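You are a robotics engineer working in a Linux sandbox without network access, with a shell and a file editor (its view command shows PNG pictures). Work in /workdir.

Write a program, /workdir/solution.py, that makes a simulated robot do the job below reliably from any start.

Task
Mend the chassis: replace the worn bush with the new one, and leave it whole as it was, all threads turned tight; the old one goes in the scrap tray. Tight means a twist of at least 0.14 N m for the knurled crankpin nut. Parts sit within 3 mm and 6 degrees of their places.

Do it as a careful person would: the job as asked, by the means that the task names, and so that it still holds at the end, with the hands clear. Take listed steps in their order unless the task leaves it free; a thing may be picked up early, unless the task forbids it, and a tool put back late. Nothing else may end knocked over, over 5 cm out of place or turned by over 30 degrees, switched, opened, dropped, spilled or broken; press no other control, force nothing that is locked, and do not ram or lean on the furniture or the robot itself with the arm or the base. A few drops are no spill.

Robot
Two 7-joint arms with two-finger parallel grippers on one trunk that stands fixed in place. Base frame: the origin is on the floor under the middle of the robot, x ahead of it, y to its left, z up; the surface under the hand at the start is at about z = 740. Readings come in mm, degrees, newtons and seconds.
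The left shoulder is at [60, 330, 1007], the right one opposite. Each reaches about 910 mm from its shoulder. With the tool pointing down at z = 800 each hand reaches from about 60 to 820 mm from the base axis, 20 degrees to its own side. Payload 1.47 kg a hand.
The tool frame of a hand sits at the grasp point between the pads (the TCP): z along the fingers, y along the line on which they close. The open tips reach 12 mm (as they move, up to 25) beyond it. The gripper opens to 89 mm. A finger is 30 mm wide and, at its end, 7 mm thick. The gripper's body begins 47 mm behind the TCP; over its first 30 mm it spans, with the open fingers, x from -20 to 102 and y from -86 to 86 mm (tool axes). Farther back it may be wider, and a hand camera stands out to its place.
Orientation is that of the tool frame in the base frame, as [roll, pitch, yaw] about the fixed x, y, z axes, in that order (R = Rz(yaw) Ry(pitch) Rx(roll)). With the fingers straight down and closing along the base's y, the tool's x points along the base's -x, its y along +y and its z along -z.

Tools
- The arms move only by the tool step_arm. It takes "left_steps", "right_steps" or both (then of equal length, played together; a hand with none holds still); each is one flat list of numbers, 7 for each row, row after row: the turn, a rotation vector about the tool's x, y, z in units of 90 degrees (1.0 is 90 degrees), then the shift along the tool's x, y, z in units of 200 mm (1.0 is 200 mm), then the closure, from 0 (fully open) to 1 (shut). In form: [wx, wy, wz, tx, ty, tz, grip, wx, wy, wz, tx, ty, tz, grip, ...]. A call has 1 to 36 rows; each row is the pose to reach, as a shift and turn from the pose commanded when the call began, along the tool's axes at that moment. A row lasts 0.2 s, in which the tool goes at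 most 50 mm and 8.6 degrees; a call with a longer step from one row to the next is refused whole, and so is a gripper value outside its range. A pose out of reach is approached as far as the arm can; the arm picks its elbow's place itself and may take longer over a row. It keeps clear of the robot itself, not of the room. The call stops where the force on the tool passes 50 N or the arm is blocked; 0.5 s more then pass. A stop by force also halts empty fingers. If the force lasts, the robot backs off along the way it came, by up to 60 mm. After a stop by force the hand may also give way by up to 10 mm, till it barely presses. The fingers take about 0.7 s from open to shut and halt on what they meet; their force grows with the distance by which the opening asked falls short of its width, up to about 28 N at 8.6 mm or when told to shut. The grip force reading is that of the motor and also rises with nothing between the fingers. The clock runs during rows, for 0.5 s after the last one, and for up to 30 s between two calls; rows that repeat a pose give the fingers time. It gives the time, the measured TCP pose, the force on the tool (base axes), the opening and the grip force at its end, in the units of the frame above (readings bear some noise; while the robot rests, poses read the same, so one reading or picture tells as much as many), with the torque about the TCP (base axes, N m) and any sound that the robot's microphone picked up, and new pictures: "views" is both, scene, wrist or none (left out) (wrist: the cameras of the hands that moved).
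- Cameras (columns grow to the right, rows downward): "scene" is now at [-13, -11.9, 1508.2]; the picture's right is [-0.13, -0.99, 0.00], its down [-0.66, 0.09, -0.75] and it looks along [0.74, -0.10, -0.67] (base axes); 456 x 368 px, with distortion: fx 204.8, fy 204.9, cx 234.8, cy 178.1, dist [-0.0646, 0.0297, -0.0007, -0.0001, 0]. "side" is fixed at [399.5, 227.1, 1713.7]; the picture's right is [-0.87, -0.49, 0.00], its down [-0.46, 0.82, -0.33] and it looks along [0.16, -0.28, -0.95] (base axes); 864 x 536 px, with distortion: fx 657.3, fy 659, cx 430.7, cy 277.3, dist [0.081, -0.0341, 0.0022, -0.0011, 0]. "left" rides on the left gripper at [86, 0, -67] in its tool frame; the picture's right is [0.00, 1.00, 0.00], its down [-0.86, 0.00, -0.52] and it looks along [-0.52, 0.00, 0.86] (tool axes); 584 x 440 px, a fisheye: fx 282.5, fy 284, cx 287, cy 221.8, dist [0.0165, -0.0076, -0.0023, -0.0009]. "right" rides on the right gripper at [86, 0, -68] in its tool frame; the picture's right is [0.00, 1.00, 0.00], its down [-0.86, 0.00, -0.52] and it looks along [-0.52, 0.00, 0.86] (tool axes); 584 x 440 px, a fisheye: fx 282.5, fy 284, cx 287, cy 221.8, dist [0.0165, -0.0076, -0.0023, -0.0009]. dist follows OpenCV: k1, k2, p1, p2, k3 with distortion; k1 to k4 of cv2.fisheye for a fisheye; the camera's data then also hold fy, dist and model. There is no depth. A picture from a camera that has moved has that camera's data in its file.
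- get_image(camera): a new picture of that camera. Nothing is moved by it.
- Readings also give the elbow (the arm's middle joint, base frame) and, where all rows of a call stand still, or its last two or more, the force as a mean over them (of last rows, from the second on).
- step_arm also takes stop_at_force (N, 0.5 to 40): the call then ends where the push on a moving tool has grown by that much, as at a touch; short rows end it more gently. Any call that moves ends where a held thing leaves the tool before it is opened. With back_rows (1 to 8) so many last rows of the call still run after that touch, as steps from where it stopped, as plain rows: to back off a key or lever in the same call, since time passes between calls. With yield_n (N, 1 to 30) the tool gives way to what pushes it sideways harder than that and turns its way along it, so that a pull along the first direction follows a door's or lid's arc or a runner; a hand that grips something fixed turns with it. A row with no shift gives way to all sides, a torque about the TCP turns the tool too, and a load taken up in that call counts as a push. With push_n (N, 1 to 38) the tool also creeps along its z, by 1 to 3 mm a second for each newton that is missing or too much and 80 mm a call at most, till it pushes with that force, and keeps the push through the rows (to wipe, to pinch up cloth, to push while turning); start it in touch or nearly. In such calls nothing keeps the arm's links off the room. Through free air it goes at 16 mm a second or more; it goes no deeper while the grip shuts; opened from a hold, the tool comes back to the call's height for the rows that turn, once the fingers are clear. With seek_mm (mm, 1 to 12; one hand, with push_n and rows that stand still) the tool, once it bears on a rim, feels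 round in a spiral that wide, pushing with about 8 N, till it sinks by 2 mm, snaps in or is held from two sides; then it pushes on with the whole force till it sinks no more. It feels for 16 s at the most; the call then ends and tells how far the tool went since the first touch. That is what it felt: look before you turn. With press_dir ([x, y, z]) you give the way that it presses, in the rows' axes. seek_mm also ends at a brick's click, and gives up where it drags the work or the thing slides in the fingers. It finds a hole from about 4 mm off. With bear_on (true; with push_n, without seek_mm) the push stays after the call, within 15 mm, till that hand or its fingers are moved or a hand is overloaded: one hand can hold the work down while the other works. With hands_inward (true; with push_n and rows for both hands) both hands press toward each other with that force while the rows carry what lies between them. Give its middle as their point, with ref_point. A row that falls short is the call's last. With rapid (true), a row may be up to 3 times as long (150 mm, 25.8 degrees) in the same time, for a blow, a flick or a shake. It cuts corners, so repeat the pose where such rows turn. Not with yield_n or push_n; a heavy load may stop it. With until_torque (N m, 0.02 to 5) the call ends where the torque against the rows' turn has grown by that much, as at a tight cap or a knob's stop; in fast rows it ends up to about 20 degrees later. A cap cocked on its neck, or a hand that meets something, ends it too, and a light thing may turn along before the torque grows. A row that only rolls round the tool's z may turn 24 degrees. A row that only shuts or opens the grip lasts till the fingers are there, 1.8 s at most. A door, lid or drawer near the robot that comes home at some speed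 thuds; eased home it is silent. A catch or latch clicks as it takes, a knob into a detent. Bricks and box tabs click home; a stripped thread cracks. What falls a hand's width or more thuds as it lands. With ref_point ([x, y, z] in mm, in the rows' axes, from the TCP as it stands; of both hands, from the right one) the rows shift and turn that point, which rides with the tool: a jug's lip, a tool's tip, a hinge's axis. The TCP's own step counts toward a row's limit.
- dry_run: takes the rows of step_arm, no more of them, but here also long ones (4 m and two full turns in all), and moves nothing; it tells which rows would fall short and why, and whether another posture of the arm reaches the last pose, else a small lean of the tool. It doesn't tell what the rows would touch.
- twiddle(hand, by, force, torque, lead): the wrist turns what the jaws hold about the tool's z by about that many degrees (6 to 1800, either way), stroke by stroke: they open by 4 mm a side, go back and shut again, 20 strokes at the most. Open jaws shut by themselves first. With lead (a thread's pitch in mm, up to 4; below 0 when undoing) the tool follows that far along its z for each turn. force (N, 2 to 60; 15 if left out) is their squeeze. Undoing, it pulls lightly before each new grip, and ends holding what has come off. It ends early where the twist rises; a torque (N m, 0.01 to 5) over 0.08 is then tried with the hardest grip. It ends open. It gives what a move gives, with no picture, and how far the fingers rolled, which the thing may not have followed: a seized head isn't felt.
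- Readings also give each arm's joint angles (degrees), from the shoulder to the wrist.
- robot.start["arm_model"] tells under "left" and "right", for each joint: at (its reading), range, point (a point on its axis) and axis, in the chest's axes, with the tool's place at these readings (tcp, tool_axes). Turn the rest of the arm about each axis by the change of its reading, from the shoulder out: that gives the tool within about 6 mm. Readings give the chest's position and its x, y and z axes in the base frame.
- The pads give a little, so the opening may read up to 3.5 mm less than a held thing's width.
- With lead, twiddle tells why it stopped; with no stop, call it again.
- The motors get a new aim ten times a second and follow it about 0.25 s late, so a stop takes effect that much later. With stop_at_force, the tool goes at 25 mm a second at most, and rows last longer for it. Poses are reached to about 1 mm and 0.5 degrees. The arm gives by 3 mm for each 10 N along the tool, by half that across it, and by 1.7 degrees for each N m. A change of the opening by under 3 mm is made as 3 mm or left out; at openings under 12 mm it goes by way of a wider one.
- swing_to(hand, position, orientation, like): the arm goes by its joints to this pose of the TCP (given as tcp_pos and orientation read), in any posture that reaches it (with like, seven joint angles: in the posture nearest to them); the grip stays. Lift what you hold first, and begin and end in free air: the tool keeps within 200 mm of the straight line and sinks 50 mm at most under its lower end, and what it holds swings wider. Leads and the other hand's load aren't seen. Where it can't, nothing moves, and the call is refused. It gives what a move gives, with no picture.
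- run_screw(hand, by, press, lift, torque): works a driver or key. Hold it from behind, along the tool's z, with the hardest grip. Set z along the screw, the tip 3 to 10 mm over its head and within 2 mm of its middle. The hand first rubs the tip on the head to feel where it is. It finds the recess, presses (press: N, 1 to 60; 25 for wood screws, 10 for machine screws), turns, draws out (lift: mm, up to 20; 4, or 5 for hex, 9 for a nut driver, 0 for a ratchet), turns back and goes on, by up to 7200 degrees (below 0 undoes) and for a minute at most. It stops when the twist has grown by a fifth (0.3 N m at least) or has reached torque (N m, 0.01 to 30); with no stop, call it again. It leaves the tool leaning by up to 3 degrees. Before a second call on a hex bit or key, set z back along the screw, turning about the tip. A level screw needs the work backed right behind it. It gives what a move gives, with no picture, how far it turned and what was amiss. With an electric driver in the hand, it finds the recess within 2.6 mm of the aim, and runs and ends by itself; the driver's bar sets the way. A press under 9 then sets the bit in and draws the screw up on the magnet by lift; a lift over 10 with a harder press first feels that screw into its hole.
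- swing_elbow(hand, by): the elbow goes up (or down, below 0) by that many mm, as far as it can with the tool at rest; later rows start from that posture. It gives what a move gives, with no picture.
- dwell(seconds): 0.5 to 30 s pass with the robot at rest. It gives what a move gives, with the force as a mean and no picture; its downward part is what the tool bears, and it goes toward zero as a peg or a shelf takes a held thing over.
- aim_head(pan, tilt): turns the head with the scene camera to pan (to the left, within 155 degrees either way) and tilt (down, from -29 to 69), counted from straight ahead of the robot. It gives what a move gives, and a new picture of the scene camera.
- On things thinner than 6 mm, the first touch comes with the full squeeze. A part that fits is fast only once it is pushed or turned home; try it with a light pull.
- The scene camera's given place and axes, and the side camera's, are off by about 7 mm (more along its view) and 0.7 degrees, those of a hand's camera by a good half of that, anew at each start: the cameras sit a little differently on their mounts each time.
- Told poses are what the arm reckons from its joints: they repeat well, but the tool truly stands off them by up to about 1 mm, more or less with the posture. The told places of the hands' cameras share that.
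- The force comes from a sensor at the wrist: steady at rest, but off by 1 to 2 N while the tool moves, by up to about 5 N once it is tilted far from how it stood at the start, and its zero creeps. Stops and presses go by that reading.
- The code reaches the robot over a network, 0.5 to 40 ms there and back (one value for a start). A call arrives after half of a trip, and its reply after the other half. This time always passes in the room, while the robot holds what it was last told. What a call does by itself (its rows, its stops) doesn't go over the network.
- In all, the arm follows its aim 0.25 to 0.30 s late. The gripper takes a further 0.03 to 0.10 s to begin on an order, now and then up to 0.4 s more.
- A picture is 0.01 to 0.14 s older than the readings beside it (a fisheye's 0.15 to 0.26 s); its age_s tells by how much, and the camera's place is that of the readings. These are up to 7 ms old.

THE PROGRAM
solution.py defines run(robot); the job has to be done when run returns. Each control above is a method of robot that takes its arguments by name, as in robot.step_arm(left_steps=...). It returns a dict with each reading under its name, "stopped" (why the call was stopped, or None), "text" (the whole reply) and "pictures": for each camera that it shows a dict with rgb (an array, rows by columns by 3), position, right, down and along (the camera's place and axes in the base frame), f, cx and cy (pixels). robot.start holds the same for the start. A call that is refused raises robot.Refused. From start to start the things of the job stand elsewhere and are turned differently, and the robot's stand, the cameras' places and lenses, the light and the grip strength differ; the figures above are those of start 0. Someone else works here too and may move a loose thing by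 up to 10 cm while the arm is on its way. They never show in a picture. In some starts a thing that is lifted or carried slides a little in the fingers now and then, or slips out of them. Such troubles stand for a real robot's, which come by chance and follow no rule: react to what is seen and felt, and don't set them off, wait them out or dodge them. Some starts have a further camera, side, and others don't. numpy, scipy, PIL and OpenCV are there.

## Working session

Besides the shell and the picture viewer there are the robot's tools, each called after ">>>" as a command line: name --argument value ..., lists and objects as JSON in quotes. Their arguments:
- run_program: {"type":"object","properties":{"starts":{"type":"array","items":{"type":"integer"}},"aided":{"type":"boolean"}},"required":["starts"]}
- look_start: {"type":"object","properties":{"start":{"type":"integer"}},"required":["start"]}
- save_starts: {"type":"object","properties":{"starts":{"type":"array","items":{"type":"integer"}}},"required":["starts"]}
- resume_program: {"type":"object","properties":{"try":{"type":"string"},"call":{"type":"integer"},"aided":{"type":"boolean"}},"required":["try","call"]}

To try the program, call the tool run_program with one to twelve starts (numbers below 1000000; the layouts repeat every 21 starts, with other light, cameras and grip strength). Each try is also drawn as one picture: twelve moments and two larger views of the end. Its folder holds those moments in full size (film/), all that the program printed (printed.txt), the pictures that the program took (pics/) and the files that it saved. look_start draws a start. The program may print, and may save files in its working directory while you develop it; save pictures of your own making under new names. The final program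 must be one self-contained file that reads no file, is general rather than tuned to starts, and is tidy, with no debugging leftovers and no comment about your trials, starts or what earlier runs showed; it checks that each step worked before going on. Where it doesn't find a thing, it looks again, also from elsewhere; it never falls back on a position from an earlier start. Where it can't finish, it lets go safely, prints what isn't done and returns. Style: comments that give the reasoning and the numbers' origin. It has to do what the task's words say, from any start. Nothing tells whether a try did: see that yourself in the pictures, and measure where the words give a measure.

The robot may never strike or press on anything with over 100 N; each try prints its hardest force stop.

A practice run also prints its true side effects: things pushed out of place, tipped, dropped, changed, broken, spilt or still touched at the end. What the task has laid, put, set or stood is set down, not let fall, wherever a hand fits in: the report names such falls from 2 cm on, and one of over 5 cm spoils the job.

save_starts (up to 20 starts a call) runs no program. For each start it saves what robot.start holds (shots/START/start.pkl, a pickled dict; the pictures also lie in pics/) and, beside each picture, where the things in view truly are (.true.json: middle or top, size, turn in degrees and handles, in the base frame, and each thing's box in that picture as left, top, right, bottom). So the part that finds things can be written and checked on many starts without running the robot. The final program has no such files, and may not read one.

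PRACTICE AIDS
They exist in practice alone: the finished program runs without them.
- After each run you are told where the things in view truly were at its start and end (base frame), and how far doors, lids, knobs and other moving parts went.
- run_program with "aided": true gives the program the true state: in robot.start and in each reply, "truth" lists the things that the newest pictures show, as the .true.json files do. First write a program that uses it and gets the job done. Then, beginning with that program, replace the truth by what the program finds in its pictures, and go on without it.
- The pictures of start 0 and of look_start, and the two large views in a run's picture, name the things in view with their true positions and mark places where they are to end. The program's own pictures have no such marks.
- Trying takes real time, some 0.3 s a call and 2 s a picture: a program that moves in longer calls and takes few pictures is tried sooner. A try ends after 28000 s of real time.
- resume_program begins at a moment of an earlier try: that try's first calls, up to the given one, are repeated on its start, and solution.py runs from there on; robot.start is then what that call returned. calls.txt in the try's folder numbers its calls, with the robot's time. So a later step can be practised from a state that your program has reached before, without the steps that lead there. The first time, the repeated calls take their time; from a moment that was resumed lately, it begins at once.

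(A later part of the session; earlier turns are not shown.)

```bash
cd /workdir && ls runs/011_start0 && grep -v "stroke\|regrip" runs/011_start0/log.txt | cut -c1-210 | head -230
```

```text
calls.txt
film
film.png
log.txt
looks.pkl
pics
printed.txt
solution.py
1 2s l go<retire<survey n5 p=[ 339.9  310.1 1000.1] yaw=21 j7=-142 F=[ 0.3 -0.3  0.3] Mz=0.00 w=88.7 g=0.1 
2 3s r go<retire<survey n4 p=[ 339.2 -310.   999.5] yaw=-14 j7=-129 F=[-0.3  0.   0.1] Mz=0.00 w=88.7 g=0.1 
3 5s l go<travel<lookouts n8 p=[ 560.9  129.2 1019.4] yaw=13 j7=-147 F=[ 0.3 -0.1  0.2] Mz=0.00 w=88.7 g=0.0 
4 6s l still<open<lookouts n1 p=[ 560.   129.  1019.6] yaw=13 j7=-147 F=[ 0.1 -0.1  0.1] Mz=0.00 w=88.7 g=0.1 
5 7s l still<look<look n1 p=[ 559.9  129.1 1019.6] yaw=13 j7=-147 F=[-0.3 -0.1  0.2] Mz=0.00 w=88.7 g=0.1 
    T newbush[732,236,747]y-63t0 crankpin[659,-120,808]y-90t0 shortcou[659,-20,810]y-90t0 knurledc[659,80,822]y-90t0 knurledc[659,-120,822]y-90t0 wornbush[659,80,808]y-90t0 scraptra[521,-252,754]y-109t0
    match wheels share=0.65 [696. -16.] 88
    find_chassis True [694.2 -16.7] 89.6
    match new bush share=0.95 [725. 230.] 0
    match scrap tray share=0.71 [ 537.5 -220. ] -34
6 11s l go<travel<circle n4 p=[659.4  83.5 950.8] yaw=12 j7=-150 F=[-0.2  0.   0.2] Mz=0.00 w=88.7 g=0.0 
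7 12s l still<open<circle n1 p=[659.4  83.5 949.6] yaw=12 j7=-150 F=[ 0.  -0.2 -0.3] Mz=0.00 w=88.7 g=0.1 
8 13s l still<look<look n1 p=[659.4  83.5 949.6] yaw=12 j7=-150 F=[ 0.   0.  -0.1] Mz=-0.01 w=88.7 g=0.0 
    T newbush[732,236,747]y-63t0 crankpin[659,-120,808]y-90t0 shortcou[659,-20,810]y-90t0 knurledc[659,80,822]y-90t0 knurledc[659,-120,822]y-90t0 wornbush[659,80,808]y-90t0 scraptra[521,-252,754]y-109t0
9 14s l go<circle<new n3 p=[658.9  83.2 864.8] yaw=12 j7=-151 F=[0.4 0.  0.3] Mz=-0.01 w=88.7 g=0.1 
10 15s l still<look<look n1 p=[658.8  83.3 864.8] yaw=12 j7=-151 F=[0.2 0.1 0.1] Mz=0.00 w=88.7 g=0.0 
    T newbush[732,236,747]y-63t0 crankpin[659,-120,808]y-90t0 shortcou[659,-20,810]y-90t0 knurledc[659,80,822]y-90t0 knurledc[659,-120,822]y-90t0 wornbush[659,80,808]y-90t0 scraptra[521,-252,754]y-109t0
11 17s l roll<circle<new n4 p=[658.4  83.4 865.3] yaw=102 j7=-67 F=[ 0.  -0.1  0.2] Mz=0.00 w=88.7 g=0.0 
12 17s l still<look<look n1 p=[658.4  83.1 865.1] yaw=102 j7=-67 F=[ 0.1 -0.2  0.1] Mz=0.00 w=88.7 g=0.1 
    T newbush[732,236,747]y-63t0 crankpin[659,-120,808]y-90t0 shortcou[659,-20,810]y-90t0 knurledc[659,80,822]y-90t0 knurledc[659,-120,822]y-90t0 wornbush[659,80,808]y-90t0 scraptra[521,-252,754]y-109t0
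13 19s l roll<circle<new n4 p=[658.5  83.  865.2] yaw=193 j7=17 F=[-0.2 -0.4 -0.1] Mz=0.00 w=88.7 g=0.1 
14 20s l still<look<look n1 p=[658.6  83.1 865. ] yaw=192 j7=17 F=[-0.3  0.  -0.2] Mz=0.01 w=88.7 g=0.1 
    T newbush[732,236,747]y-63t0 crankpin[659,-120,808]y-90t0 shortcou[659,-20,810]y-90t0 knurledc[659,80,822]y-90t0 knurledc[659,-120,822]y-90t0 wornbush[659,80,808]y-90t0 scraptra[521,-252,754]y-109t0
15 21s l roll<circle<new n4 p=[658.5  83.4 865.2] yaw=282 j7=102 F=[-0.1  0.1 -0.2] Mz=0.00 w=88.7 g=0.1 
16 22s l still<look<look n1 p=[658.5  83.3 865.3] yaw=282 j7=102 F=[-0.3 -0.1  0.1] Mz=0.00 w=88.7 g=0.1 
    T newbush[732,236,747]y-63t0 crankpin[659,-120,808]y-90t0 shortcou[659,-20,810]y-90t0 knurledc[659,80,822]y-90t0 knurledc[659,-120,822]y-90t0 wornbush[659,80,808]y-90t0 scraptra[521,-252,754]y-109t0
17 23s l go<circle<new n2 p=[659.4  83.5 919.5] yaw=282 j7=104 F=[-0.3 -0.1 -0.3] Mz=-0.01 w=88.7 g=0.0 
18 24s l still<look<look n1 p=[659.3  83.  919.5] yaw=282 j7=104 F=[ 0.  -0.1 -0.2] Mz=-0.01 w=88.7 g=0.1 
    T newbush[732,236,747]y-63t0 crankpin[659,-120,808]y-90t0 shortcou[659,-20,810]y-90t0 knurledc[659,80,822]y-90t0 knurledc[659,-120,822]y-90t0 wornbush[659,80,808]y-90t0 scraptra[521,-252,754]y-109t0
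19 27s l roll<circle<new n12 p=[659.   82.8 919.8] yaw=12 j7=-151 F=[-0.2  0.  -0.3] Mz=0.00 w=88.7 g=0.0 
    circle left pin=[658.39, 79.61] hub=[694.6  79.5] mount=[-0.05, -1.33, -10.95, 0.03, 0.03, -0.07]
20 33s l go<retire<travel n10 p=[ 338.9  308.4 1000. ] yaw=31 j7=-131 F=[0.  0.  0.2] Mz=-0.02 w=88.7 g=0.0 
21 36s r go<travel<circle n10 p=[ 658.7 -116.7  952.2] yaw=-15 j7=-127 F=[-0.2 -0.6  0.3] Mz=-0.01 w=88.7 g=0.1 
22 36s r still<open<circle n1 p=[ 657.6 -117.   951.4] yaw=-15 j7=-127 F=[-0.1 -0.3  0.1] Mz=-0.02 w=88.7 g=0.0 
23 37s r still<look<look n1 p=[ 657.7 -116.9  951.3] yaw=-15 j7=-127 F=[-0.1 -0.3  0. ] Mz=-0.02 w=88.7 g=0.0 
    T newbush[732,236,747]y-63t0 crankpin[659,-120,808]y-90t0 shortcou[659,-20,810]y-90t0 knurledc[659,80,822]y-90t0 knurledc[659,-120,822]y-90t0 wornbush[659,80,808]y-90t0 scraptra[521,-252,754]y-109t0
24 38s r go<circle<new n3 p=[ 657.1 -116.4  865.3] yaw=-15 j7=-124 F=[0.1 0.1 0.8] Mz=-0.02 w=88.7 g=0.0 
25 39s r still<look<look n1 p=[ 657.1 -116.8  865.2] yaw=-15 j7=-124 F=[ 0.1 -0.3  0.2] Mz=-0.01 w=88.7 g=0.0 
    T newbush[732,236,747]y-63t0 crankpin[659,-120,808]y-90t0 shortcou[659,-20,810]y-90t0 knurledc[659,80,822]y-90t0 knurledc[659,-120,822]y-90t0 wornbush[659,80,808]y-90t0 scraptra[521,-252,754]y-109t0
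26 41s r roll<circle<new n4 p=[ 657.9 -116.6  864.8] yaw=-106 j7=-36 F=[ 0.  -0.3  0.2] Mz=-0.02 w=88.7 g=0.1 
27 41s r still<look<look n1 p=[ 657.7 -116.4  864.8] yaw=-105 j7=-36 F=[ 0.  -0.3  0.2] Mz=-0.02 w=88.7 g=0.0 
    T newbush[732,236,747]y-63t0 crankpin[659,-120,808]y-90t0 shortcou[659,-20,810]y-90t0 knurledc[659,80,822]y-90t0 knurledc[659,-120,822]y-90t0 wornbush[659,80,808]y-90t0 scraptra[521,-252,754]y-109t0
28 43s r roll<circle<new n4 p=[ 657.3 -116.2  865. ] yaw=-196 j7=54 F=[-0.1  0.   0.1] Mz=-0.01 w=88.7 g=0.1 
29 44s r still<look<look n1 p=[ 657.2 -116.5  865.2] yaw=-195 j7=54 F=[0.1 0.  0.1] Mz=-0.01 w=88.7 g=0.0 
    T newbush[732,236,747]y-63t0 crankpin[659,-120,808]y-90t0 shortcou[659,-20,810]y-90t0 knurledc[659,80,822]y-90t0 knurledc[659,-120,822]y-90t0 wornbush[659,80,808]y-90t0 scraptra[521,-252,754]y-109t0
30 45s r roll<circle<new n4 p=[ 656.8 -116.7  864.8] yaw=-285 j7=144 F=[-0.5  0.1 -0.1] Mz=-0.01 w=88.7 g=0.0 
31 46s r still<look<look n1 p=[ 656.8 -116.6  864.7] yaw=-285 j7=144 F=[ 0.  -0.3 -0.1] Mz=-0.01 w=88.7 g=0.0 
    T newbush[732,236,747]y-63t0 crankpin[659,-120,808]y-90t0 shortcou[659,-20,810]y-90t0 knurledc[659,80,822]y-90t0 knurledc[659,-120,822]y-90t0 wornbush[659,80,808]y-90t0 scraptra[521,-252,754]y-109t0
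32 47s r go<circle<new n2 p=[ 657.5 -117.   920.9] yaw=-285 j7=143 F=[-0.3 -0.5 -0.1] Mz=-0.01 w=88.7 g=0.1 
33 48s r still<look<look n1 p=[ 657.6 -116.9  920.7] yaw=-285 j7=143 F=[ 0.3 -0.4  0. ] Mz=-0.01 w=88.7 g=0.1 
    T newbush[732,236,747]y-63t0 crankpin[659,-120,808]y-90t0 shortcou[659,-20,810]y-90t0 knurledc[659,80,822]y-90t0 knurledc[659,-120,822]y-90t0 wornbush[659,80,808]y-90t0 scraptra[521,-252,754]y-109t0
34 51s r roll<circle<new n12 p=[ 657.5 -116.6  920.4] yaw=-15 j7=-117 F=[0.1 0.  0. ] Mz=-0.01 w=88.7 g=0.1 
    circle right pin=[658.88, -120.06] hub=[ 695.2 -120.2] mount=[1.96, -0.35, -5.14, -0.12, 0.03, 0.24]
35 58s r go<retire<travel n10 p=[ 339.3 -307.9  999.7] yaw=-31 j7=-94 F=[-0.4  0.1  0.4] Mz=0.00 w=88.7 g=0.1 
36 61s l go<travel<take n11 p=[658.7  79.8 876.4] yaw=32 j7=-131 F=[-0.3 -0.1 -0.3] Mz=0.00 w=88.7 g=0.0 
37 63s l still<open<take n1 p=[658.3  79.9 875.5] yaw=32 j7=-131 F=[ 0.  -0.3 -0.1] Mz=-0.01 w=39.7 g=0.1 
38 64s l go<take<remove_nut n1 p=[658.4  79.9 875.7] yaw=32 j7=-131 F=[-0.3 -0.4 -0.2] Mz=-0.01 w=39.7 g=0.1 
39 67s l feel_to<take<remove_nut n10 p=[659.   80.2 844.1] yaw=32 j7=-132 F=[-0.1  0.1  0.2] Mz=0.00 w=39.7 g=0.1 
40 68s l still<shut<take n1 p=[658.7  79.5 843.4] yaw=32 j7=-132 F=[-0.6  0.6  0.5] Mz=-0.01 w=26.0 g=27.8 
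55 125s l feel_to<remove_nut<<lambda> n7 p=[658.6  79.9 858.6] yaw=343 j7=161 F=[-0.4 -0.4 -0.4] Mz=0.00 w=26.0 g=27.7 
56 126s l go<remove_nut<<lambda> n1 p=[658.8  79.8 874.6] yaw=343 j7=161 F=[-0.3 -0.3 -0.5] Mz=0.00 w=26.0 g=27.9 
57 131s l go<go<travel n21 p=[603.7 144.6 875.3] yaw=183 j7=2 F=[-0.6  0.  -0.3] Mz=-0.01 w=26.0 g=28.2 
58 136s l go<travel<park n21 p=[551.  210.5 875.2] yaw=21 j7=-151 F=[-0.5  0.2 -0.4] Mz=-0.01 w=26.0 g=27.8 
59 136s l still<look<look n1 p=[550.9 210.2 875. ] yaw=21 j7=-151 F=[-0.7  0.3 -0.7] Mz=-0.01 w=26.0 g=27.7 
    T newbush[732,236,747]y-63t0 crankpin[659,-120,808]y-90t0 shortcou[659,-20,810]y-90t0 knurledc[551,211,855]y21t0 knurledc[659,-120,822]y-90t0 wornbush[659,80,808]y-90t0 scraptra[521,-252,754]y-109t0
60 138s l go<set_down<park n3 p=[550.1 210.7 784.9] yaw=21 j7=-156 F=[-0.4  0.1 -0.6] Mz=0.00 w=26.0 g=27.6 
61 141s l feel_to<set_down<park n13 p=[550.3 209.8 767.1] yaw=21 j7=-157 F=[-0.3  0.   0.2] Mz=0.00 w=26.0 g=27.7 stopped in row 13 (left hand): the force on the tool changed by as much as was asked; the 
62 142s l feel_to<set_down<park n5 p=[550.3 209.8 767.1] yaw=21 j7=-157 F=[-0.4 -0.1  0. ] Mz=-0.01 w=26.0 g=28.2 stopped in row 4 (left hand): the force on the tool changed by as much as was asked; the c
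63 143s l still<open<set_down n1 p=[550.3 209.8 767. ] yaw=21 j7=-157 F=[-0.5 -0.2  0.2] Mz=-0.01 w=39.7 g=0.1 
64 144s l go<set_down<park n3 p=[550.1 210.5 874.8] yaw=21 j7=-151 F=[-0.3  0.2 -0.4] Mz=0.00 w=39.7 g=0.0 
65 147s l go<retire<travel n7 p=[ 340.4  310.4 1000.5] yaw=30 j7=-130 F=[-0.2 -0.1  0.1] Mz=0.00 w=39.7 g=0.1 
66 150s r go<travel<take n10 p=[ 658.  -120.2  873.5] yaw=-26 j7=-105 F=[ 0.7 -0.1  0. ] Mz=-0.02 w=88.7 g=0.1 
67 151s r still<open<take n1 p=[ 657.8 -120.1  873.7] yaw=-26 j7=-105 F=[ 0.4  0.1 -0.1] Mz=-0.02 w=39.7 g=0.2 
68 151s r go<take<remove_nut n1 p=[ 659.5 -120.   873.8] yaw=-26 j7=-106 F=[ 0.8 -0.4  0.3] Mz=-0.01 w=39.7 g=0.1 
69 154s r feel_to<take<remove_nut n9 p=[ 659.6 -119.7  843.4] yaw=-26 j7=-105 F=[ 0.4 -0.1  0.2] Mz=-0.01 w=39.7 g=0.0 
70 155s r still<shut<take n1 p=[ 659.3 -119.9  843.3] yaw=-25 j7=-105 F=[-0.6 -1.   0.2] Mz=0.01 w=25.7 g=28.0 
85 213s r feel_to<remove_nut<<lambda> n6 p=[ 659.4 -119.7  858.6] yaw=31 j7=-161 F=[ 0.5 -0.4 -0.4] Mz=0.00 w=26.0 g=27.9 
86 214s r go<remove_nut<<lambda> n1 p=[ 658.9 -119.5  874.7] yaw=31 j7=-161 F=[ 0.5 -0.4 -0.3] Mz=-0.01 w=26.0 g=28.1 
87 216s r go<travel<park n5 p=[530.  -50.1 874.4] yaw=-4 j7=-107 F=[ 0.3 -1.   0. ] Mz=0.01 w=26.0 g=28.3 
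88 216s r still<look<look n1 p=[530.3 -49.9 874.7] yaw=-4 j7=-107 F=[ 0.3 -0.4 -0.1] Mz=0.00 w=26.0 g=28.0 
    T newbush[732,236,747]y-63t0 crankpin[659,-120,808]y-90t0 shortcou[659,-20,810]y-90t0 knurledc[551,211,746]y21t0 knurledc[530,-50,854]y-45t0 wornbush[659,80,808]y-90t0 scraptra[521,-252,754]y-109t0
    match scrap tray share=0.72 [ 522.5 -262.5] -108
    match new bush share=0.80 [725. 230.] 0
    match left nut share=0.86 [552.8 212.3] 0
89 218s r go<set_down<park n3 p=[530.3 -49.6 785.5] yaw=-4 j7=-104 F=[ 0.1 -0.6 -0.2] Mz=0.00 w=26.0 g=28.0 
90 222s r feel_to<set_down<park n14 p=[530.4 -49.8 767.1] yaw=-4 j7=-104 F=[ 0.7 -0.5  0.5] Mz=0.00 w=26.0 g=28.0 stopped in row 13 (right hand): the force on the tool changed by as much as was asked; the
91 223s r feel_to<set_down<park n5 p=[530.4 -49.8 767.1] yaw=-4 j7=-104 F=[ 0.5 -0.5  0.6] Mz=0.00 w=26.0 g=27.9 stopped in row 4 (right hand): the force on the tool changed by as much as was asked; the 
92 224s r still<open<set_down n1 p=[530.3 -49.8 767.1] yaw=-4 j7=-104 F=[ 0.5 -0.5  0.3] Mz=0.00 w=39.7 g=0.1 
93 225s r go<set_down<park n3 p=[530.4 -50.1 875.1] yaw=-4 j7=-107 F=[ 0.5 -0.4  0.2] Mz=0.00 w=39.7 g=0.0 
94 228s r go<travel<take n11 p=[658.4 -18.8 875.3] yaw=-90 j7=-39 F=[ 0.2 -0.5  0.8] Mz=0.01 w=39.7 g=0.0 
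95 229s r still<open<take n1 p=[658.7 -19.5 875.1] yaw=-90 j7=-39 F=[ 0.5 -0.5  0.2] Mz=0.00 w=29.4 g=0.1 
96 230s r still<look<look n1 p=[658.6 -19.5 875. ] yaw=-90 j7=-39 F=[ 0.3 -0.5  0.3] Mz=0.00 w=29.4 g=0.0 
    T newbush[732,236,747]y-63t0 crankpin[659,-120,808]y-90t0 shortcou[659,-20,810]y-90t0 knurledc[551,211,746]y21t0 knurledc[530,-50,746]y-45t0 wornbush[659,80,808]y-90t0 scraptra[521,-252,754]y-109t0
    measure rod score=0.63 [659.08, -19.96] z=805.0 turn=89.74
97 231s r go<take<remove_rod n1 p=[658.4 -20.2 874.8] yaw=-90 j7=-39 F=[ 0.5 -0.4  0.3] Mz=0.00 w=29.4 g=0.0 
98 234s r feel_to<take<remove_rod n12 p=[659.  -20.7 831.4] yaw=-90 j7=-38 F=[ 0.6 -0.4  0.5] Mz=0.00 w=29.4 g=0.1 
99 235s r still<shut<take n1 p=[659.2 -19.9 832.3] yaw=-90 j7=-38 F=[ 0.4 -0.9  0.3] Mz=0.00 w=16.1 g=28.1 
100 238s r feel_to<lift<remove_rod n11 p=[658.5 -20.1 861.3] yaw=-90 j7=-39 F=[ 0.5 -0.5 -2.7] Mz=0.00 w=16.1 g=28.2 
101 239s r go<lift<remove_rod n1 p=[658.8 -19.9 874.4] yaw=-90 j7=-39 F=[ 0.4 -0.9 -3.1] Mz=0.00 w=16.1 g=28.2 
102 241s r go<travel<park n6 p=[430.  -10.  875.3] yaw=-90 j7=-9 F=[ 0.7 -0.4 -2.7] Mz=-0.01 w=16.1 g=28.0 
103 241s r still<look<look n1 p=[430.   -9.5 875.2] yaw=-90 j7=-9 F=[ 0.5 -0.4 -2.7] Mz=0.00 w=16.1 g=28.3 
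    T newbush[732,236,747]y-63t0 crankpin[659,-120,808]y-90t0 shortcou[430,-9,853]y-90t1 knurledc[551,211,746]y21t0 knurledc[530,-50,746]y-45t0 wornbush[659,80,808]y-90t0 scraptra[521,-252,754]y-109t0
    match right nut share=0.90 [530.3 -52.3] 0
104 243s r go<set_down<park n3 p=[429.5  -9.5 785.5] yaw=-90 j7=-5 F=[ 0.7 -0.7 -2.7] Mz=0.00 w=16.1 g=28.4 
105 246s r feel_to<set_down<park n14 p=[429.8  -9.1 767.3] yaw=-90 j7=-5 F=[ 0.8 -0.7 -1.9] Mz=0.02 w=16.1 g=28.0 stopped in row 14 (right hand): the force on the tool changed by as much as was asked; the
106 247s r feel_to<set_down<park n4 p=[429.9  -8.7 767.2] yaw=-90 j7=-5 F=[ 0.7 -0.6 -1.8] Mz=0.01 w=16.1 g=27.9 stopped in row 3 (right hand): the force on the tool changed by as much as was asked; the 
107 248s r still<open<set_down n1 p=[429.9  -9.6 767.2] yaw=-90 j7=-5 F=[ 0.8 -0.7  0.3] Mz=0.00 w=29.4 g=0.0 
108 250s r go<set_down<park n3 p=[430.3  -9.8 875.4] yaw=-90 j7=-9 F=[ 0.2 -0.3  0.2] Mz=-0.01 w=29.4 g=0.1 
109 252s r go<retire<travel n9 p=[ 338.8 -309.  1001.2] yaw=-127 j7=1 F=[ 0.3 -0.1  0.6] Mz=0.00 w=29.4 g=0.1 
110 253s r roll<retire<travel n5 p=[ 339.9 -308.5 1001.2] yaw=-31 j7=-80 F=[ 0.4 -0.4  0.6] Mz=0.01 w=29.4 g=0.1 
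111 257s l go<travel<tell_bushes_apart n11 p=[659.   79.6 875.4] yaw=12 j7=-152 F=[-0.8  0.1 -0.5] Mz=0.00 w=39.7 g=0.1 
112 259s l still<open<tell_bushes_apart n1 p=[658.9  79.7 875.1] yaw=12 j7=-152 F=[-0.8  0.6 -0.1] Mz=0.01 w=88.3 g=0.0 
113 260s l still<look<look n1 p=[658.9  79.7 875.1] yaw=12 j7=-152 F=[-0.7  0.7 -0.4] Mz=0.01 w=88.3 g=0.1 
    T newbush[732,236,747]y-63t0 crankpin[659,-120,808]y-90t0 shortcou[430,-8,745]y-90t0 knurledc[551,211,746]y21t0 knurledc[530,-50,746]y-45t0 wornbush[659,80,808]y-90t0 scraptra[521,-252,754]y-109t0
114 263s l go<retire<travel n11 p=[340.7 310.6 999.8] yaw=31 j7=-129 F=[-0.9  0.3 -0.4] Mz=0.00 w=88.3 g=0.2 
115 266s r go<travel<tell_bushes_apart n10 p=[ 658.  -119.7  874.2] yaw=-16 j7=-112 F=[0.1 0.  0.4] Mz=0.01 w=29.4 g=0.1 
116 268s r still<open<tell_bushes_apart n1 p=[ 657.9 -120.5  873.6] yaw=-15 j7=-112 F=[ 0.4 -0.4  0.5] Mz=0.00 w=88.3 g=0.0 
117 268s r still<look<look n1 p=[ 657.9 -120.5  873.5] yaw=-15 j7=-112 F=[ 0.3 -0.4  0.6] Mz=0.00 w=88.3 g=0.1 
    T newbush[732,236,747]y-63t0 crankpin[659,-120,808]y-90t0 shortcou[430,-8,745]y-90t0 knurledc[551,211,746]y21t0 knurledc[530,-50,746]y-45t0 wornbush[659,80,808]y-90t0 scraptra[521,-252,754]y-109t0
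118 271s r go<retire<travel n10 p=[ 339.5 -308.6 1000.6] yaw=-31 j7=-80 F=[ 0.5 -0.1  0.6] Mz=0.01 w=88.7 g=0.1 
119 276s l go<travel<take n17 p=[658.6  80.2 874.5] yaw=162 j7=-1 F=[-0.7  0.2 -0.1] Mz=-0.01 w=88.3 g=0.0 
120 277s l still<open<take n1 p=[658.6  80.3 874.6] yaw=162 j7=-1 F=[-0.7  0.2 -0.1] Mz=-0.01 w=34.4 g=0.1 
121 278s l go<take<fetch n1 p=[658.6  80.3 874.6] yaw=162 j7=-1 F=[-0.6  0.1 -0.1] Mz=0.00 w=34.4 g=0.0 
122 281s l feel_to<take<fetch n12 p=[658.1  80.  831.7] yaw=162 j7=-2 F=[-0.6  0.   0. ] Mz=0.00 w=34.4 g=0.1 
123 282s l still<shut<take n1 p=[657.9  80.2 832.2] yaw=162 j7=-2 F=[-0.9  0.1  0.1] Mz=0.00 w=20.1 g=28.1 
124 285s l feel_to<lift<fetch n13 p=[657.6  79.8 866. ] yaw=162 j7=-2 F=[-0.7  0.1 -0.6] Mz=-0.01 w=20.1 g=27.9 
125 286s l go<lift<fetch n1 p=[658.1  80.1 873.9] yaw=162 j7=-2 F=[-0.7  0.1 -0.9] Mz=0.00 w=20.1 g=27.6 
126 289s l go<travel<park n20 p=[572.7  60.4 875.2] yaw=58 j7=-95 F=[-0.6  0.3  0.3] Mz=0.00 w=0.0 g=23.0 stopped in row 14 (left hand): the held thing left the tool; the commanded pose is now the
    | heard: thud
!!! Trouble: the worn bush slipped from the fingers.
127 293s l go<retire<travel n10 p=[341.3 309.9 999.7] yaw=81 j7=-89 F=[-0.5  0.3 -0.2] Mz=-0.01 w=0.0 g=22.1 
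128 295s l roll<retire<travel n3 p=[339.9 310.3 998.4] yaw=31 j7=-132 F=[-0.8  0.5 -0.1] Mz=-0.01 w=0.0 g=22.5 
129 299s r go<travel<take n12 p=[571.4  60.9 871.8] yaw=2 j7=-143 F=[ 0.5 -0.5 -0.3] Mz=0.00 w=88.3 g=0.0 
130 301s r still<open<take n1 p=[571.6  60.2 873. ] yaw=2 j7=-143 F=[ 0.2 -0.5  0.2] Mz=0.01 w=34.1 g=0.0 
131 301s r still<look<look n1 p=[571.6  60.2 873. ] yaw=2 j7=-143 F=[ 0.2 -0.4  0.2] Mz=0.01 w=34.1 g=0.1 
    T newbush[732,236,747]y-63t0 crankpin[659,-120,808]y-90t0 shortcou[430,-8,745]y-90t0 knurledc[551,211,746]y21t0 knurledc[530,-50,746]y-45t0 wornbush[586,60,747]y174t0 scraptra[521,-252,754]y-109t0
    match worn bush share=0.93 [582.7  60.4] 0
132 302s r go<take<fetch n1 p=[582.8  60.8 875.1] yaw=2 j7=-144 F=[0.3 0.  0.6] Mz=0.01 w=33.5 g=0.0 
133 303s r go<take<fetch n2 p=[583.4  59.9 806.3] yaw=2 j7=-143 F=[ 0.1 -0.5  0.2] Mz=0.00 w=33.5 g=0.1 
134 304s r still<look<look n1 p=[583.2  60.1 806.1] yaw=2 j7=-143 F=[ 0.2 -0.3  0.2] Mz=0.00 w=33.5 g=0.0 
    T newbush[732,236,747]y-63t0 crankpin[659,-120,808]y-90t0 shortcou[430,-8,745]y-90t0 knurledc[551,211,746]y21t0 knurledc[530,-50,746]y-45t0 wornbush[586,60,747]y174t0 scraptra[521,-252,754]y-109t0
    measure worn bush score=0.48 [585.54, 59.6] z=740.0 turn=0.00
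135 305s r go<take<fetch n1 p=[585.1  59.7 806.2] yaw=2 j7=-143 F=[ 0.2 -0.4  0.3] Mz=0.00 w=33.5 g=0.0 
136 308s r feel_to<take<fetch n10 p=[585.7  59.8 771.1] yaw=2 j7=-143 F=[ 0.3 -0.3  0.3] Mz=0.00 w=33.5 g=0.2 
137 309s r still<shut<take n1 p=[585.6  59.8 770.8] yaw=2 j7=-143 F=[ 0.4 -0.5  0.3] Mz=0.00 w=19.5 g=27.1 
138 310s r go<lift<fetch n3 p=[585.5  59.3 874.4] yaw=2 j7=-143 F=[ 0.4 -0.8 -0.7] Mz=0.00 w=19.5 g=28.4 
139 312s r go<travel<scrap_worn_bush n9 p=[ 523.2 -262.5  874.7] yaw=-26 j7=-146 F=[ 0.1 -0.3 -0.1] Mz=0.00 w=19.5 g=27.7 
140 313s r still<look<look n1 p=[ 523.6 -262.2  874.7] yaw=-26 j7=-146 F=[ 0.3 -0.3 -0.3] Mz=0.00 w=19.5 g=27.7 
    T newbush[732,236,747]y-63t0 crankpin[659,-120,808]y-90t0 shortcou[430,-8,745]y-90t0 knurledc[551,211,746]y21t0 knurledc[530,-50,746]y-45t0 wornbush[524,-262,851]y146t0 scraptra[521,-252,754]y-109t0
    match scrap tray share=0.95 [ 522.5 -252.5] -110
141 315s r go<set_down<scrap_worn_bush n3 p=[ 523.8 -262.4  793.6] yaw=-26 j7=-148 F=[ 0.6 -0.5  0.1] Mz=-0.01 w=19.5 g=28.1 
142 318s r feel_to<set_down<scrap_worn_bush n14 p=[ 524.5 -262.4  775.1] yaw=-26 j7=-148 F=[ 0.5 -0.4  0.2] Mz=0.00 w=19.5 g=27.9 stopped in row 14 (right hand): the force on the tool changed by as much as was 
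143 319s r feel_to<set_down<scrap_worn_bush n5 p=[ 524.2 -262.4  775.1] yaw=-26 j7=-148 F=[ 0.2 -0.4  0.4] Mz=0.01 w=19.5 g=27.9 stopped in row 4 (right hand): the force on the tool changed by as much as was as
144 320s r still<open<set_down n1 p=[ 524.2 -262.4  775. ] yaw=-26 j7=-148 F=[ 0.3 -0.4  0. ] Mz=0.01 w=34.1 g=0.0 
145 321s r go<set_down<scrap_worn_bush n3 p=[ 523.3 -262.4  874.8] yaw=-26 j7=-146 F=[ 0.7 -0.7  0.5] Mz=0.00 w=34.1 g=0.1 
146 323s r go<retire<travel n6 p=[ 339.4 -310.   999.7] yaw=-31 j7=-141 F=[ 0.5 -0.5  0.5] Mz=-0.01 w=34.1 g=0.0 
147 326s l go<travel<take n11 p=[725.6 229.8 875.5] yaw=27 j7=-153 F=[-0.5  0.2  0.4] Mz=0.00 w=0.0 g=23.1 
148 327s l still<open<take n1 p=[725.  230.3 875.3] yaw=27 j7=-153 F=[-0.9  0.3  0. ] Mz=0.00 w=34.1 g=0.0 
149 328s l still<look<look n1 p=[725.  230.3 875.2] yaw=27 j7=-153 F=[-0.6  0.3  0. ] Mz=0.00 w=34.1 g=0.2 
    T newbush[732,236,747]y-63t0 crankpin[659,-120,808]y-90t0 shortcou[430,-8,745]y-90t0 knurledc[551,211,746]y21t0 knurledc[530,-50,746]y-45t0 wornbush[524,-262,751]y146t0 scraptra[521,-252,754]y-109t0
    match new bush share=0.96 [727.5 232.5] 0
150 329s l go<take<fetch n2 p=[728.6 231.7 806.5] yaw=26 j7=-153 F=[-0.4  0.4  0.4] Mz=0.01 w=34.1 g=0.0 
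151 330s l still<look<look n1 p=[727.5 232.2 805.7] yaw=26 j7=-153 F=[-0.4  0.4 -0.1] Mz=0.01 w=34.1 g=0.0 
    T newbush[732,236,747]y-63t0 crankpin[659,-120,808]y-90t0 shortcou[430,-8,745]y-90t0 knurledc[551,211,746]y21t0 knurledc[530,-50,746]y-45t0 wornbush[524,-262,751]y146t0 scraptra[521,-252,754]y-109t0
    measure new bush score=0.55 [731.32, 234.9] z=740.0 turn=0.00
152 331s l go<take<fetch n1 p=[731.2 234.9 805.6] yaw=27 j7=-153 F=[-0.5  0.  -0.1] Mz=-0.01 w=34.1 g=0.0 
153 333s l feel_to<take<fetch n10 p=[732.2 235.1 771.2] yaw=27 j7=-153 F=[-0.9  0.3  0. ] Mz=0.00 w=34.1 g=0.0 
154 334s l still<shut<take n1 p=[732.  235.1 771. ] yaw=27 j7=-153 F=[-0.8  0.2  0.3] Mz=0.01 w=20.1 g=27.8 
155 336s l go<lift<fetch n3 p=[731.  235.3 875.7] yaw=27 j7=-152 F=[-0.7  0.5 -0.2] Mz=0.00 w=20.1 g=27.7 
156 337s l go<travel<put_on_pin n5 p=[658.5  78.7 874.2] yaw=12 j7=-151 F=[-1.1  0.  -0.6] Mz=0.00 w=20.1 g=27.5 
157 338s l still<look<look n1 p=[658.5  78.9 874. ] yaw=12 j7=-151 F=[-1.   0.2 -0.4] Mz=-0.01 w=20.1 g=28.0 
    T newbush[659,80,850]y-77t1 crankpin[659,-120,808]y-90t0 shortcou[430,-8,745]y-90t0 knurledc[551,211,746]y21t0 knurledc[530,-50,746]y-45t0 wornbush[524,-262,751]y146t0 scraptra[521,-252,754]y-109t0
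    measure new bush score=0.39 [658.68, 78.61] z=843.2 turn=0.00
158 339s l go<put_on_pin<fit n1 p=[658.3  80.  864.3] yaw=12 j7=-151 F=[-0.9  0.3 -0.5] Mz=0.01 w=20.1 g=27.4 
159 344s l feel_to<put_on_pin<fit n20 p=[658.9  80.1 832.3] yaw=13 j7=-151 F=[-0.9  0.3  0.2] Mz=0.00 w=20.1 g=27.7 stopped in row 20 (left hand): the force on the tool changed by as much as was asked; the 
160 345s l feel_to<put_on_pin<fit n4 p=[658.8  80.2 832.2] yaw=12 j7=-152 F=[-1.1  0.8  4.8] Mz=-0.01 w=20.1 g=27.3 
161 347s l still<open<put_on_pin n1 p=[658.6  80.2 832.2] yaw=12 j7=-152 F=[-0.6  0.3  0.2] Mz=0.00 w=31.9 g=0.1 
162 348s l go<travel<check_seated n2 p=[658.4  80.  870.4] yaw=12 j7=-151 F=[-0.5  0.3 -0.1] Mz=0.00 w=31.9 g=0.1 
163 348s l go<travel<check_seated n1 p=[658.2  78.9 875.3] yaw=12 j7=-151 F=[-0.7  0.3 -0.2] Mz=0.00 w=31.9 g=0.0 
164 349s l still<open<check_seated n1 p=[658.2  79.  875.4] yaw=12 j7=-151 F=[-0.9  0.2  0.3] Mz=0.01 w=60.1 g=0.0 
165 350s l still<look<look n1 p=[658.2  78.9 875.4] yaw=12 j7=-151 F=[-0.6  0.4  0.1] Mz=0.01 w=60.1 g=0.0 
    T newbush[659,80,808]y-77t0 crankpin[659,-120,808]y-90t0 shortcou[430,-8,745]y-90t0 knurledc[551,211,746]y21t0 knurledc[530,-50,746]y-45t0 wornbush[524,-262,751]y146t0 scraptra[521,-252,754]y-109t0
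    height_on_pin new bush h=0.6 score=0.52
166 353s l go<retire<travel n11 p=[ 340.9  311.4 1000.3] yaw=31 j7=-131 F=[-0.5  0.2 -0.1] Mz=0.00 w=60.1 g=0.1 
167 356s r go<travel<take n9 p=[430.   -8.7 875.5] yaw=-91 j7=-44 F=[ 0.6 -0.2  0.4] Mz=0.01 w=34.1 g=0.1 
168 357s r still<open<take n1 p=[429.8  -9.9 875.2] yaw=-90 j7=-45 F=[ 0.4 -0.4 -0.1] Mz=0.00 w=30.1 g=0.1 
169 357s r still<look<look n1 p=[429.8  -9.9 875.2] yaw=-90 j7=-45 F=[ 0.4 -0.4 -0.1] Mz=0.00 w=30.1 g=0.0 
    T newbush[659,80,808]y-77t0 crankpin[659,-120,808]y-90t0 shortcou[430,-8,745]y-90t0 knurledc[551,211,746]y21t0 knurledc[530,-50,746]y-45t0 wornbush[524,-262,751]y146t0 scraptra[521,-252,754]y-109t0
    match rod share=0.82 [429.9 -12.1] 92
170 360s r go<take<fetch n2 p=[429.9 -11.5 801.6] yaw=-88 j7=-44 F=[ 0.5 -0.4 -0.1] Mz=0.00 w=30.1 g=0.1 
171 360s r still<look<look n1 p=[430.1 -11.7 801.8] yaw=-88 j7=-43 F=[ 0.6 -0.4 -0.2] Mz=0.00 w=30.1 g=0.1 
    T newbush[659,80,808]y-77t0 crankpin[659,-120,808]y-90t0 shortcou[430,-8,745]y-90t0 knurledc[551,211,746]y21t0 knurledc[530,-50,746]y-45t0 wornbush[524,-262,751]y146t0 scraptra[521,-252,754]y-109t0
    measure rod score=0.60 [429.9, -8.99] z=740.0 turn=89.68
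172 362s r go<take<fetch n1 p=[429.7  -9.3 801.9] yaw=-90 j7=-41 F=[ 0.9 -0.6  0.4] Mz=0.00 w=30.1 g=0.1 
173 364s r feel_to<take<fetch n10 p=[430.1  -9.1 767.1] yaw=-90 j7=-39 F=[ 0.3 -0.5  0.1] Mz=0.01 w=30.1 g=0.0 
174 366s r still<shut<take n1 p=[430.1  -9.1 767.1] yaw=-90 j7=-40 F=[-0.3 -0.4  0.2] Mz=0.09 w=16.1 g=27.6 
175 367s r go<lift<fetch n3 p=[429.2  -9.2 874.6] yaw=-90 j7=-45 F=[ 0.5 -0.4 -3.2] Mz=0.00 w=16.1 g=28.1 
176 369s r go<travel<put_on_pin n6 p=[658.9 -20.7 875.2] yaw=-90 j7=-57 F=[ 0.6  0.  -3.5] Mz=-0.01 w=16.1 g=28.3 
177 369s r still<look<look n1 p=[659.  -21.2 875.4] yaw=-90 j7=-57 F=[ 0.6 -0.5 -3.3] Mz=-0.01 w=16.1 g=28.3 
    T newbush[659,80,808]y-77t0 crankpin[659,-120,808]y-90t0 shortcou[659,-21,854]y-90t0 knurledc[551,211,746]y21t0 knurledc[530,-50,746]y-45t0 wornbush[524,-262,751]y146t0 scraptra[521,-252,754]y-109t0
    measure rod score=0.46 [658.9, -20.79] z=848.1 turn=89.54
178 370s r go<put_on_pin<fit n1 p=[659.  -20.3 861. ] yaw=-89 j7=-58 F=[ 0.4 -0.4 -3.5] Mz=0.01 w=16.1 g=27.7 
179 375s r feel_to<put_on_pin<fit n18 p=[659.2 -20.3 831.9] yaw=-89 j7=-57 F=[ 0.5 -0.3 -2.2] Mz=-0.24 w=16.1 g=28.5 stopped in row 18 (right hand): the force on the tool changed by as much as was asked; the
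180 376s r feel_to<put_on_pin<fit n3 p=[659.2 -20.3 831.9] yaw=-89 j7=-57 F=[ 0.6 -0.2 -2. ] Mz=-0.24 w=16.1 g=27.4 stopped in row 3 (right hand): the force on the tool changed by as much as was asked; the 
181 377s r still<open<put_on_pin n1 p=[659.6 -20.  831.7] yaw=-89 j7=-57 F=[ 0.5 -0.4  0. ] Mz=0.00 w=27.6 g=0.0 
182 378s r go<travel<check_seated n2 p=[658.9 -19.6 875.5] yaw=-89 j7=-58 F=[ 0.1 -0.4 -0.7] Mz=0.00 w=27.6 g=0.1 
183 379s r go<travel<check_seated n1 p=[659.  -20.5 874.7] yaw=-89 j7=-58 F=[ 0.5 -0.1 -0.5] Mz=0.00 w=27.6 g=0.0 
184 380s r still<open<check_seated n1 p=[659.1 -20.5 874.5] yaw=-89 j7=-58 F=[ 0.6 -0.6 -0.1] Mz=0.00 w=59.5 g=0.0 
185 381s r still<look<look n1 p=[659.1 -20.5 874.5] yaw=-89 j7=-58 F=[ 0.5 -0.5 -0.3] Mz=0.00 w=59.5 g=0.0 
    T newbush[659,80,808]y-77t0 crankpin[660,-120,808]y-90t0 shortcou[659,-20,810]y-90t0 knurledc[551,211,746]y21t0 knurledc[530,-50,746]y-45t0 wornbush[524,-262,751]y146t0 scraptra[521,-252,754]y-109t0
    height_on_pin rod h=0.2 score=0.64
186 384s r go<retire<travel n12 p=[ 338.6 -309.6  999.7] yaw=-112 j7=-66 F=[ 0.4 -0.5 -0.1] Mz=0.00 w=59.5 g=0.1 
187 386s r roll<retire<travel n4 p=[ 338.9 -309.5  999.7] yaw=-31 j7=-137 F=[ 0.4 -0.3 -0.1] Mz=0.01 w=59.5 g=0.0 
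188 388s l go<travel<take n7 p=[553.5 212.6 874.4] yaw=22 j7=-151 F=[-0.8  0.5  0. ] Mz=-0.01 w=60.1 g=0.1 
189 389s l still<open<take n1 p=[553.2 212.  875.1] yaw=22 j7=-150 F=[-0.7  0.2  0. ] Mz=0.01 w=40.0 g=0.1 
190 390s l still<look<look n1 p=[553.1 212.  875. ] yaw=22 j7=-150 F=[-0.7  0.1  0. ] Mz=0.00 w=40.0 g=0.0 
    T newbush[659,80,808]y-77t0 crankpin[660,-120,808]y-90t0 shortcou[659,-20,810]y-90t0 knurledc[551,211,746]y21t0 knurledc[530,-50,746]y-45t0 wornbush[524,-262,751]y146t0 scraptra[521,-252,754]y-109t0
    match left nut share=0.99 [550.3 209.8] 0
191 391s l go<take<fetch n2 p=[550.3 210.6 802.4] yaw=21 j7=-154 F=[-0.4  0.1  0.4] Mz=0.00 w=40.0 g=0.0 
192 392s l still<look<look n1 p=[550.  210.1 801.7] yaw=21 j7=-154 F=[-0.7  0.3  0.1] Mz=0.00 w=40.0 g=0.1 
    T newbush[659,80,808]y-77t0 crankpin[660,-120,808]y-90t0 shortcou[659,-20,810]y-90t0 knurledc[551,211,746]y21t0 knurledc[530,-50,746]y-45t0 wornbush[524,-262,751]y146t0 scraptra[521,-252,754]y-109t0
    measure left nut score=0.38 [550.21, 209.71] z=740.0 turn=0.00
193 392s l go<take<fetch n1 p=[550.1 210.2 801.8] yaw=22 j7=-153 F=[-0.8  0.4  0.3] Mz=0.01 w=40.0 g=0.0 
194 395s l feel_to<take<fetch n10 p=[551.  209.9 767.3] yaw=22 j7=-156 F=[-0.8 -0.1  0.2] Mz=0.01 w=40.0 g=0.2 
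195 396s l still<shut<take n1 p=[550.9 209.9 767.2] yaw=22 j7=-156 F=[-1.   0.2  0.1] Mz=0.02 w=26.0 g=27.7 
196 397s l go<lift<fetch n3 p=[550.5 210.3 875.3] yaw=22 j7=-150 F=[-0.5  0.4 -0.5] Mz=-0.01 w=26.0 g=27.5 
197 399s l go<travel<put_on_pin n5 p=[658.   79.  874.9] yaw=12 j7=-152 F=[-0.3  0.2 -0.4] Mz=0.01 w=26.0 g=27.9 
198 400s l still<look<look n1 p=[657.8  79.  874.7] yaw=12 j7=-152 F=[-1.   0.4 -0.5] Mz=0.01 w=26.0 g=28.2 
    T newbush[659,80,808]y-77t0 crankpin[660,-120,808]y-90t0 shortcou[659,-20,810]y-90t0 knurledc[658,79,854]y12t0 knurledc[530,-50,746]y-45t0 wornbush[524,-262,751]y146t0 scraptra[521,-252,754]y-109t0
    measure left nut score=0.32 [658.36, 78.91] z=847.7 turn=0.00
```

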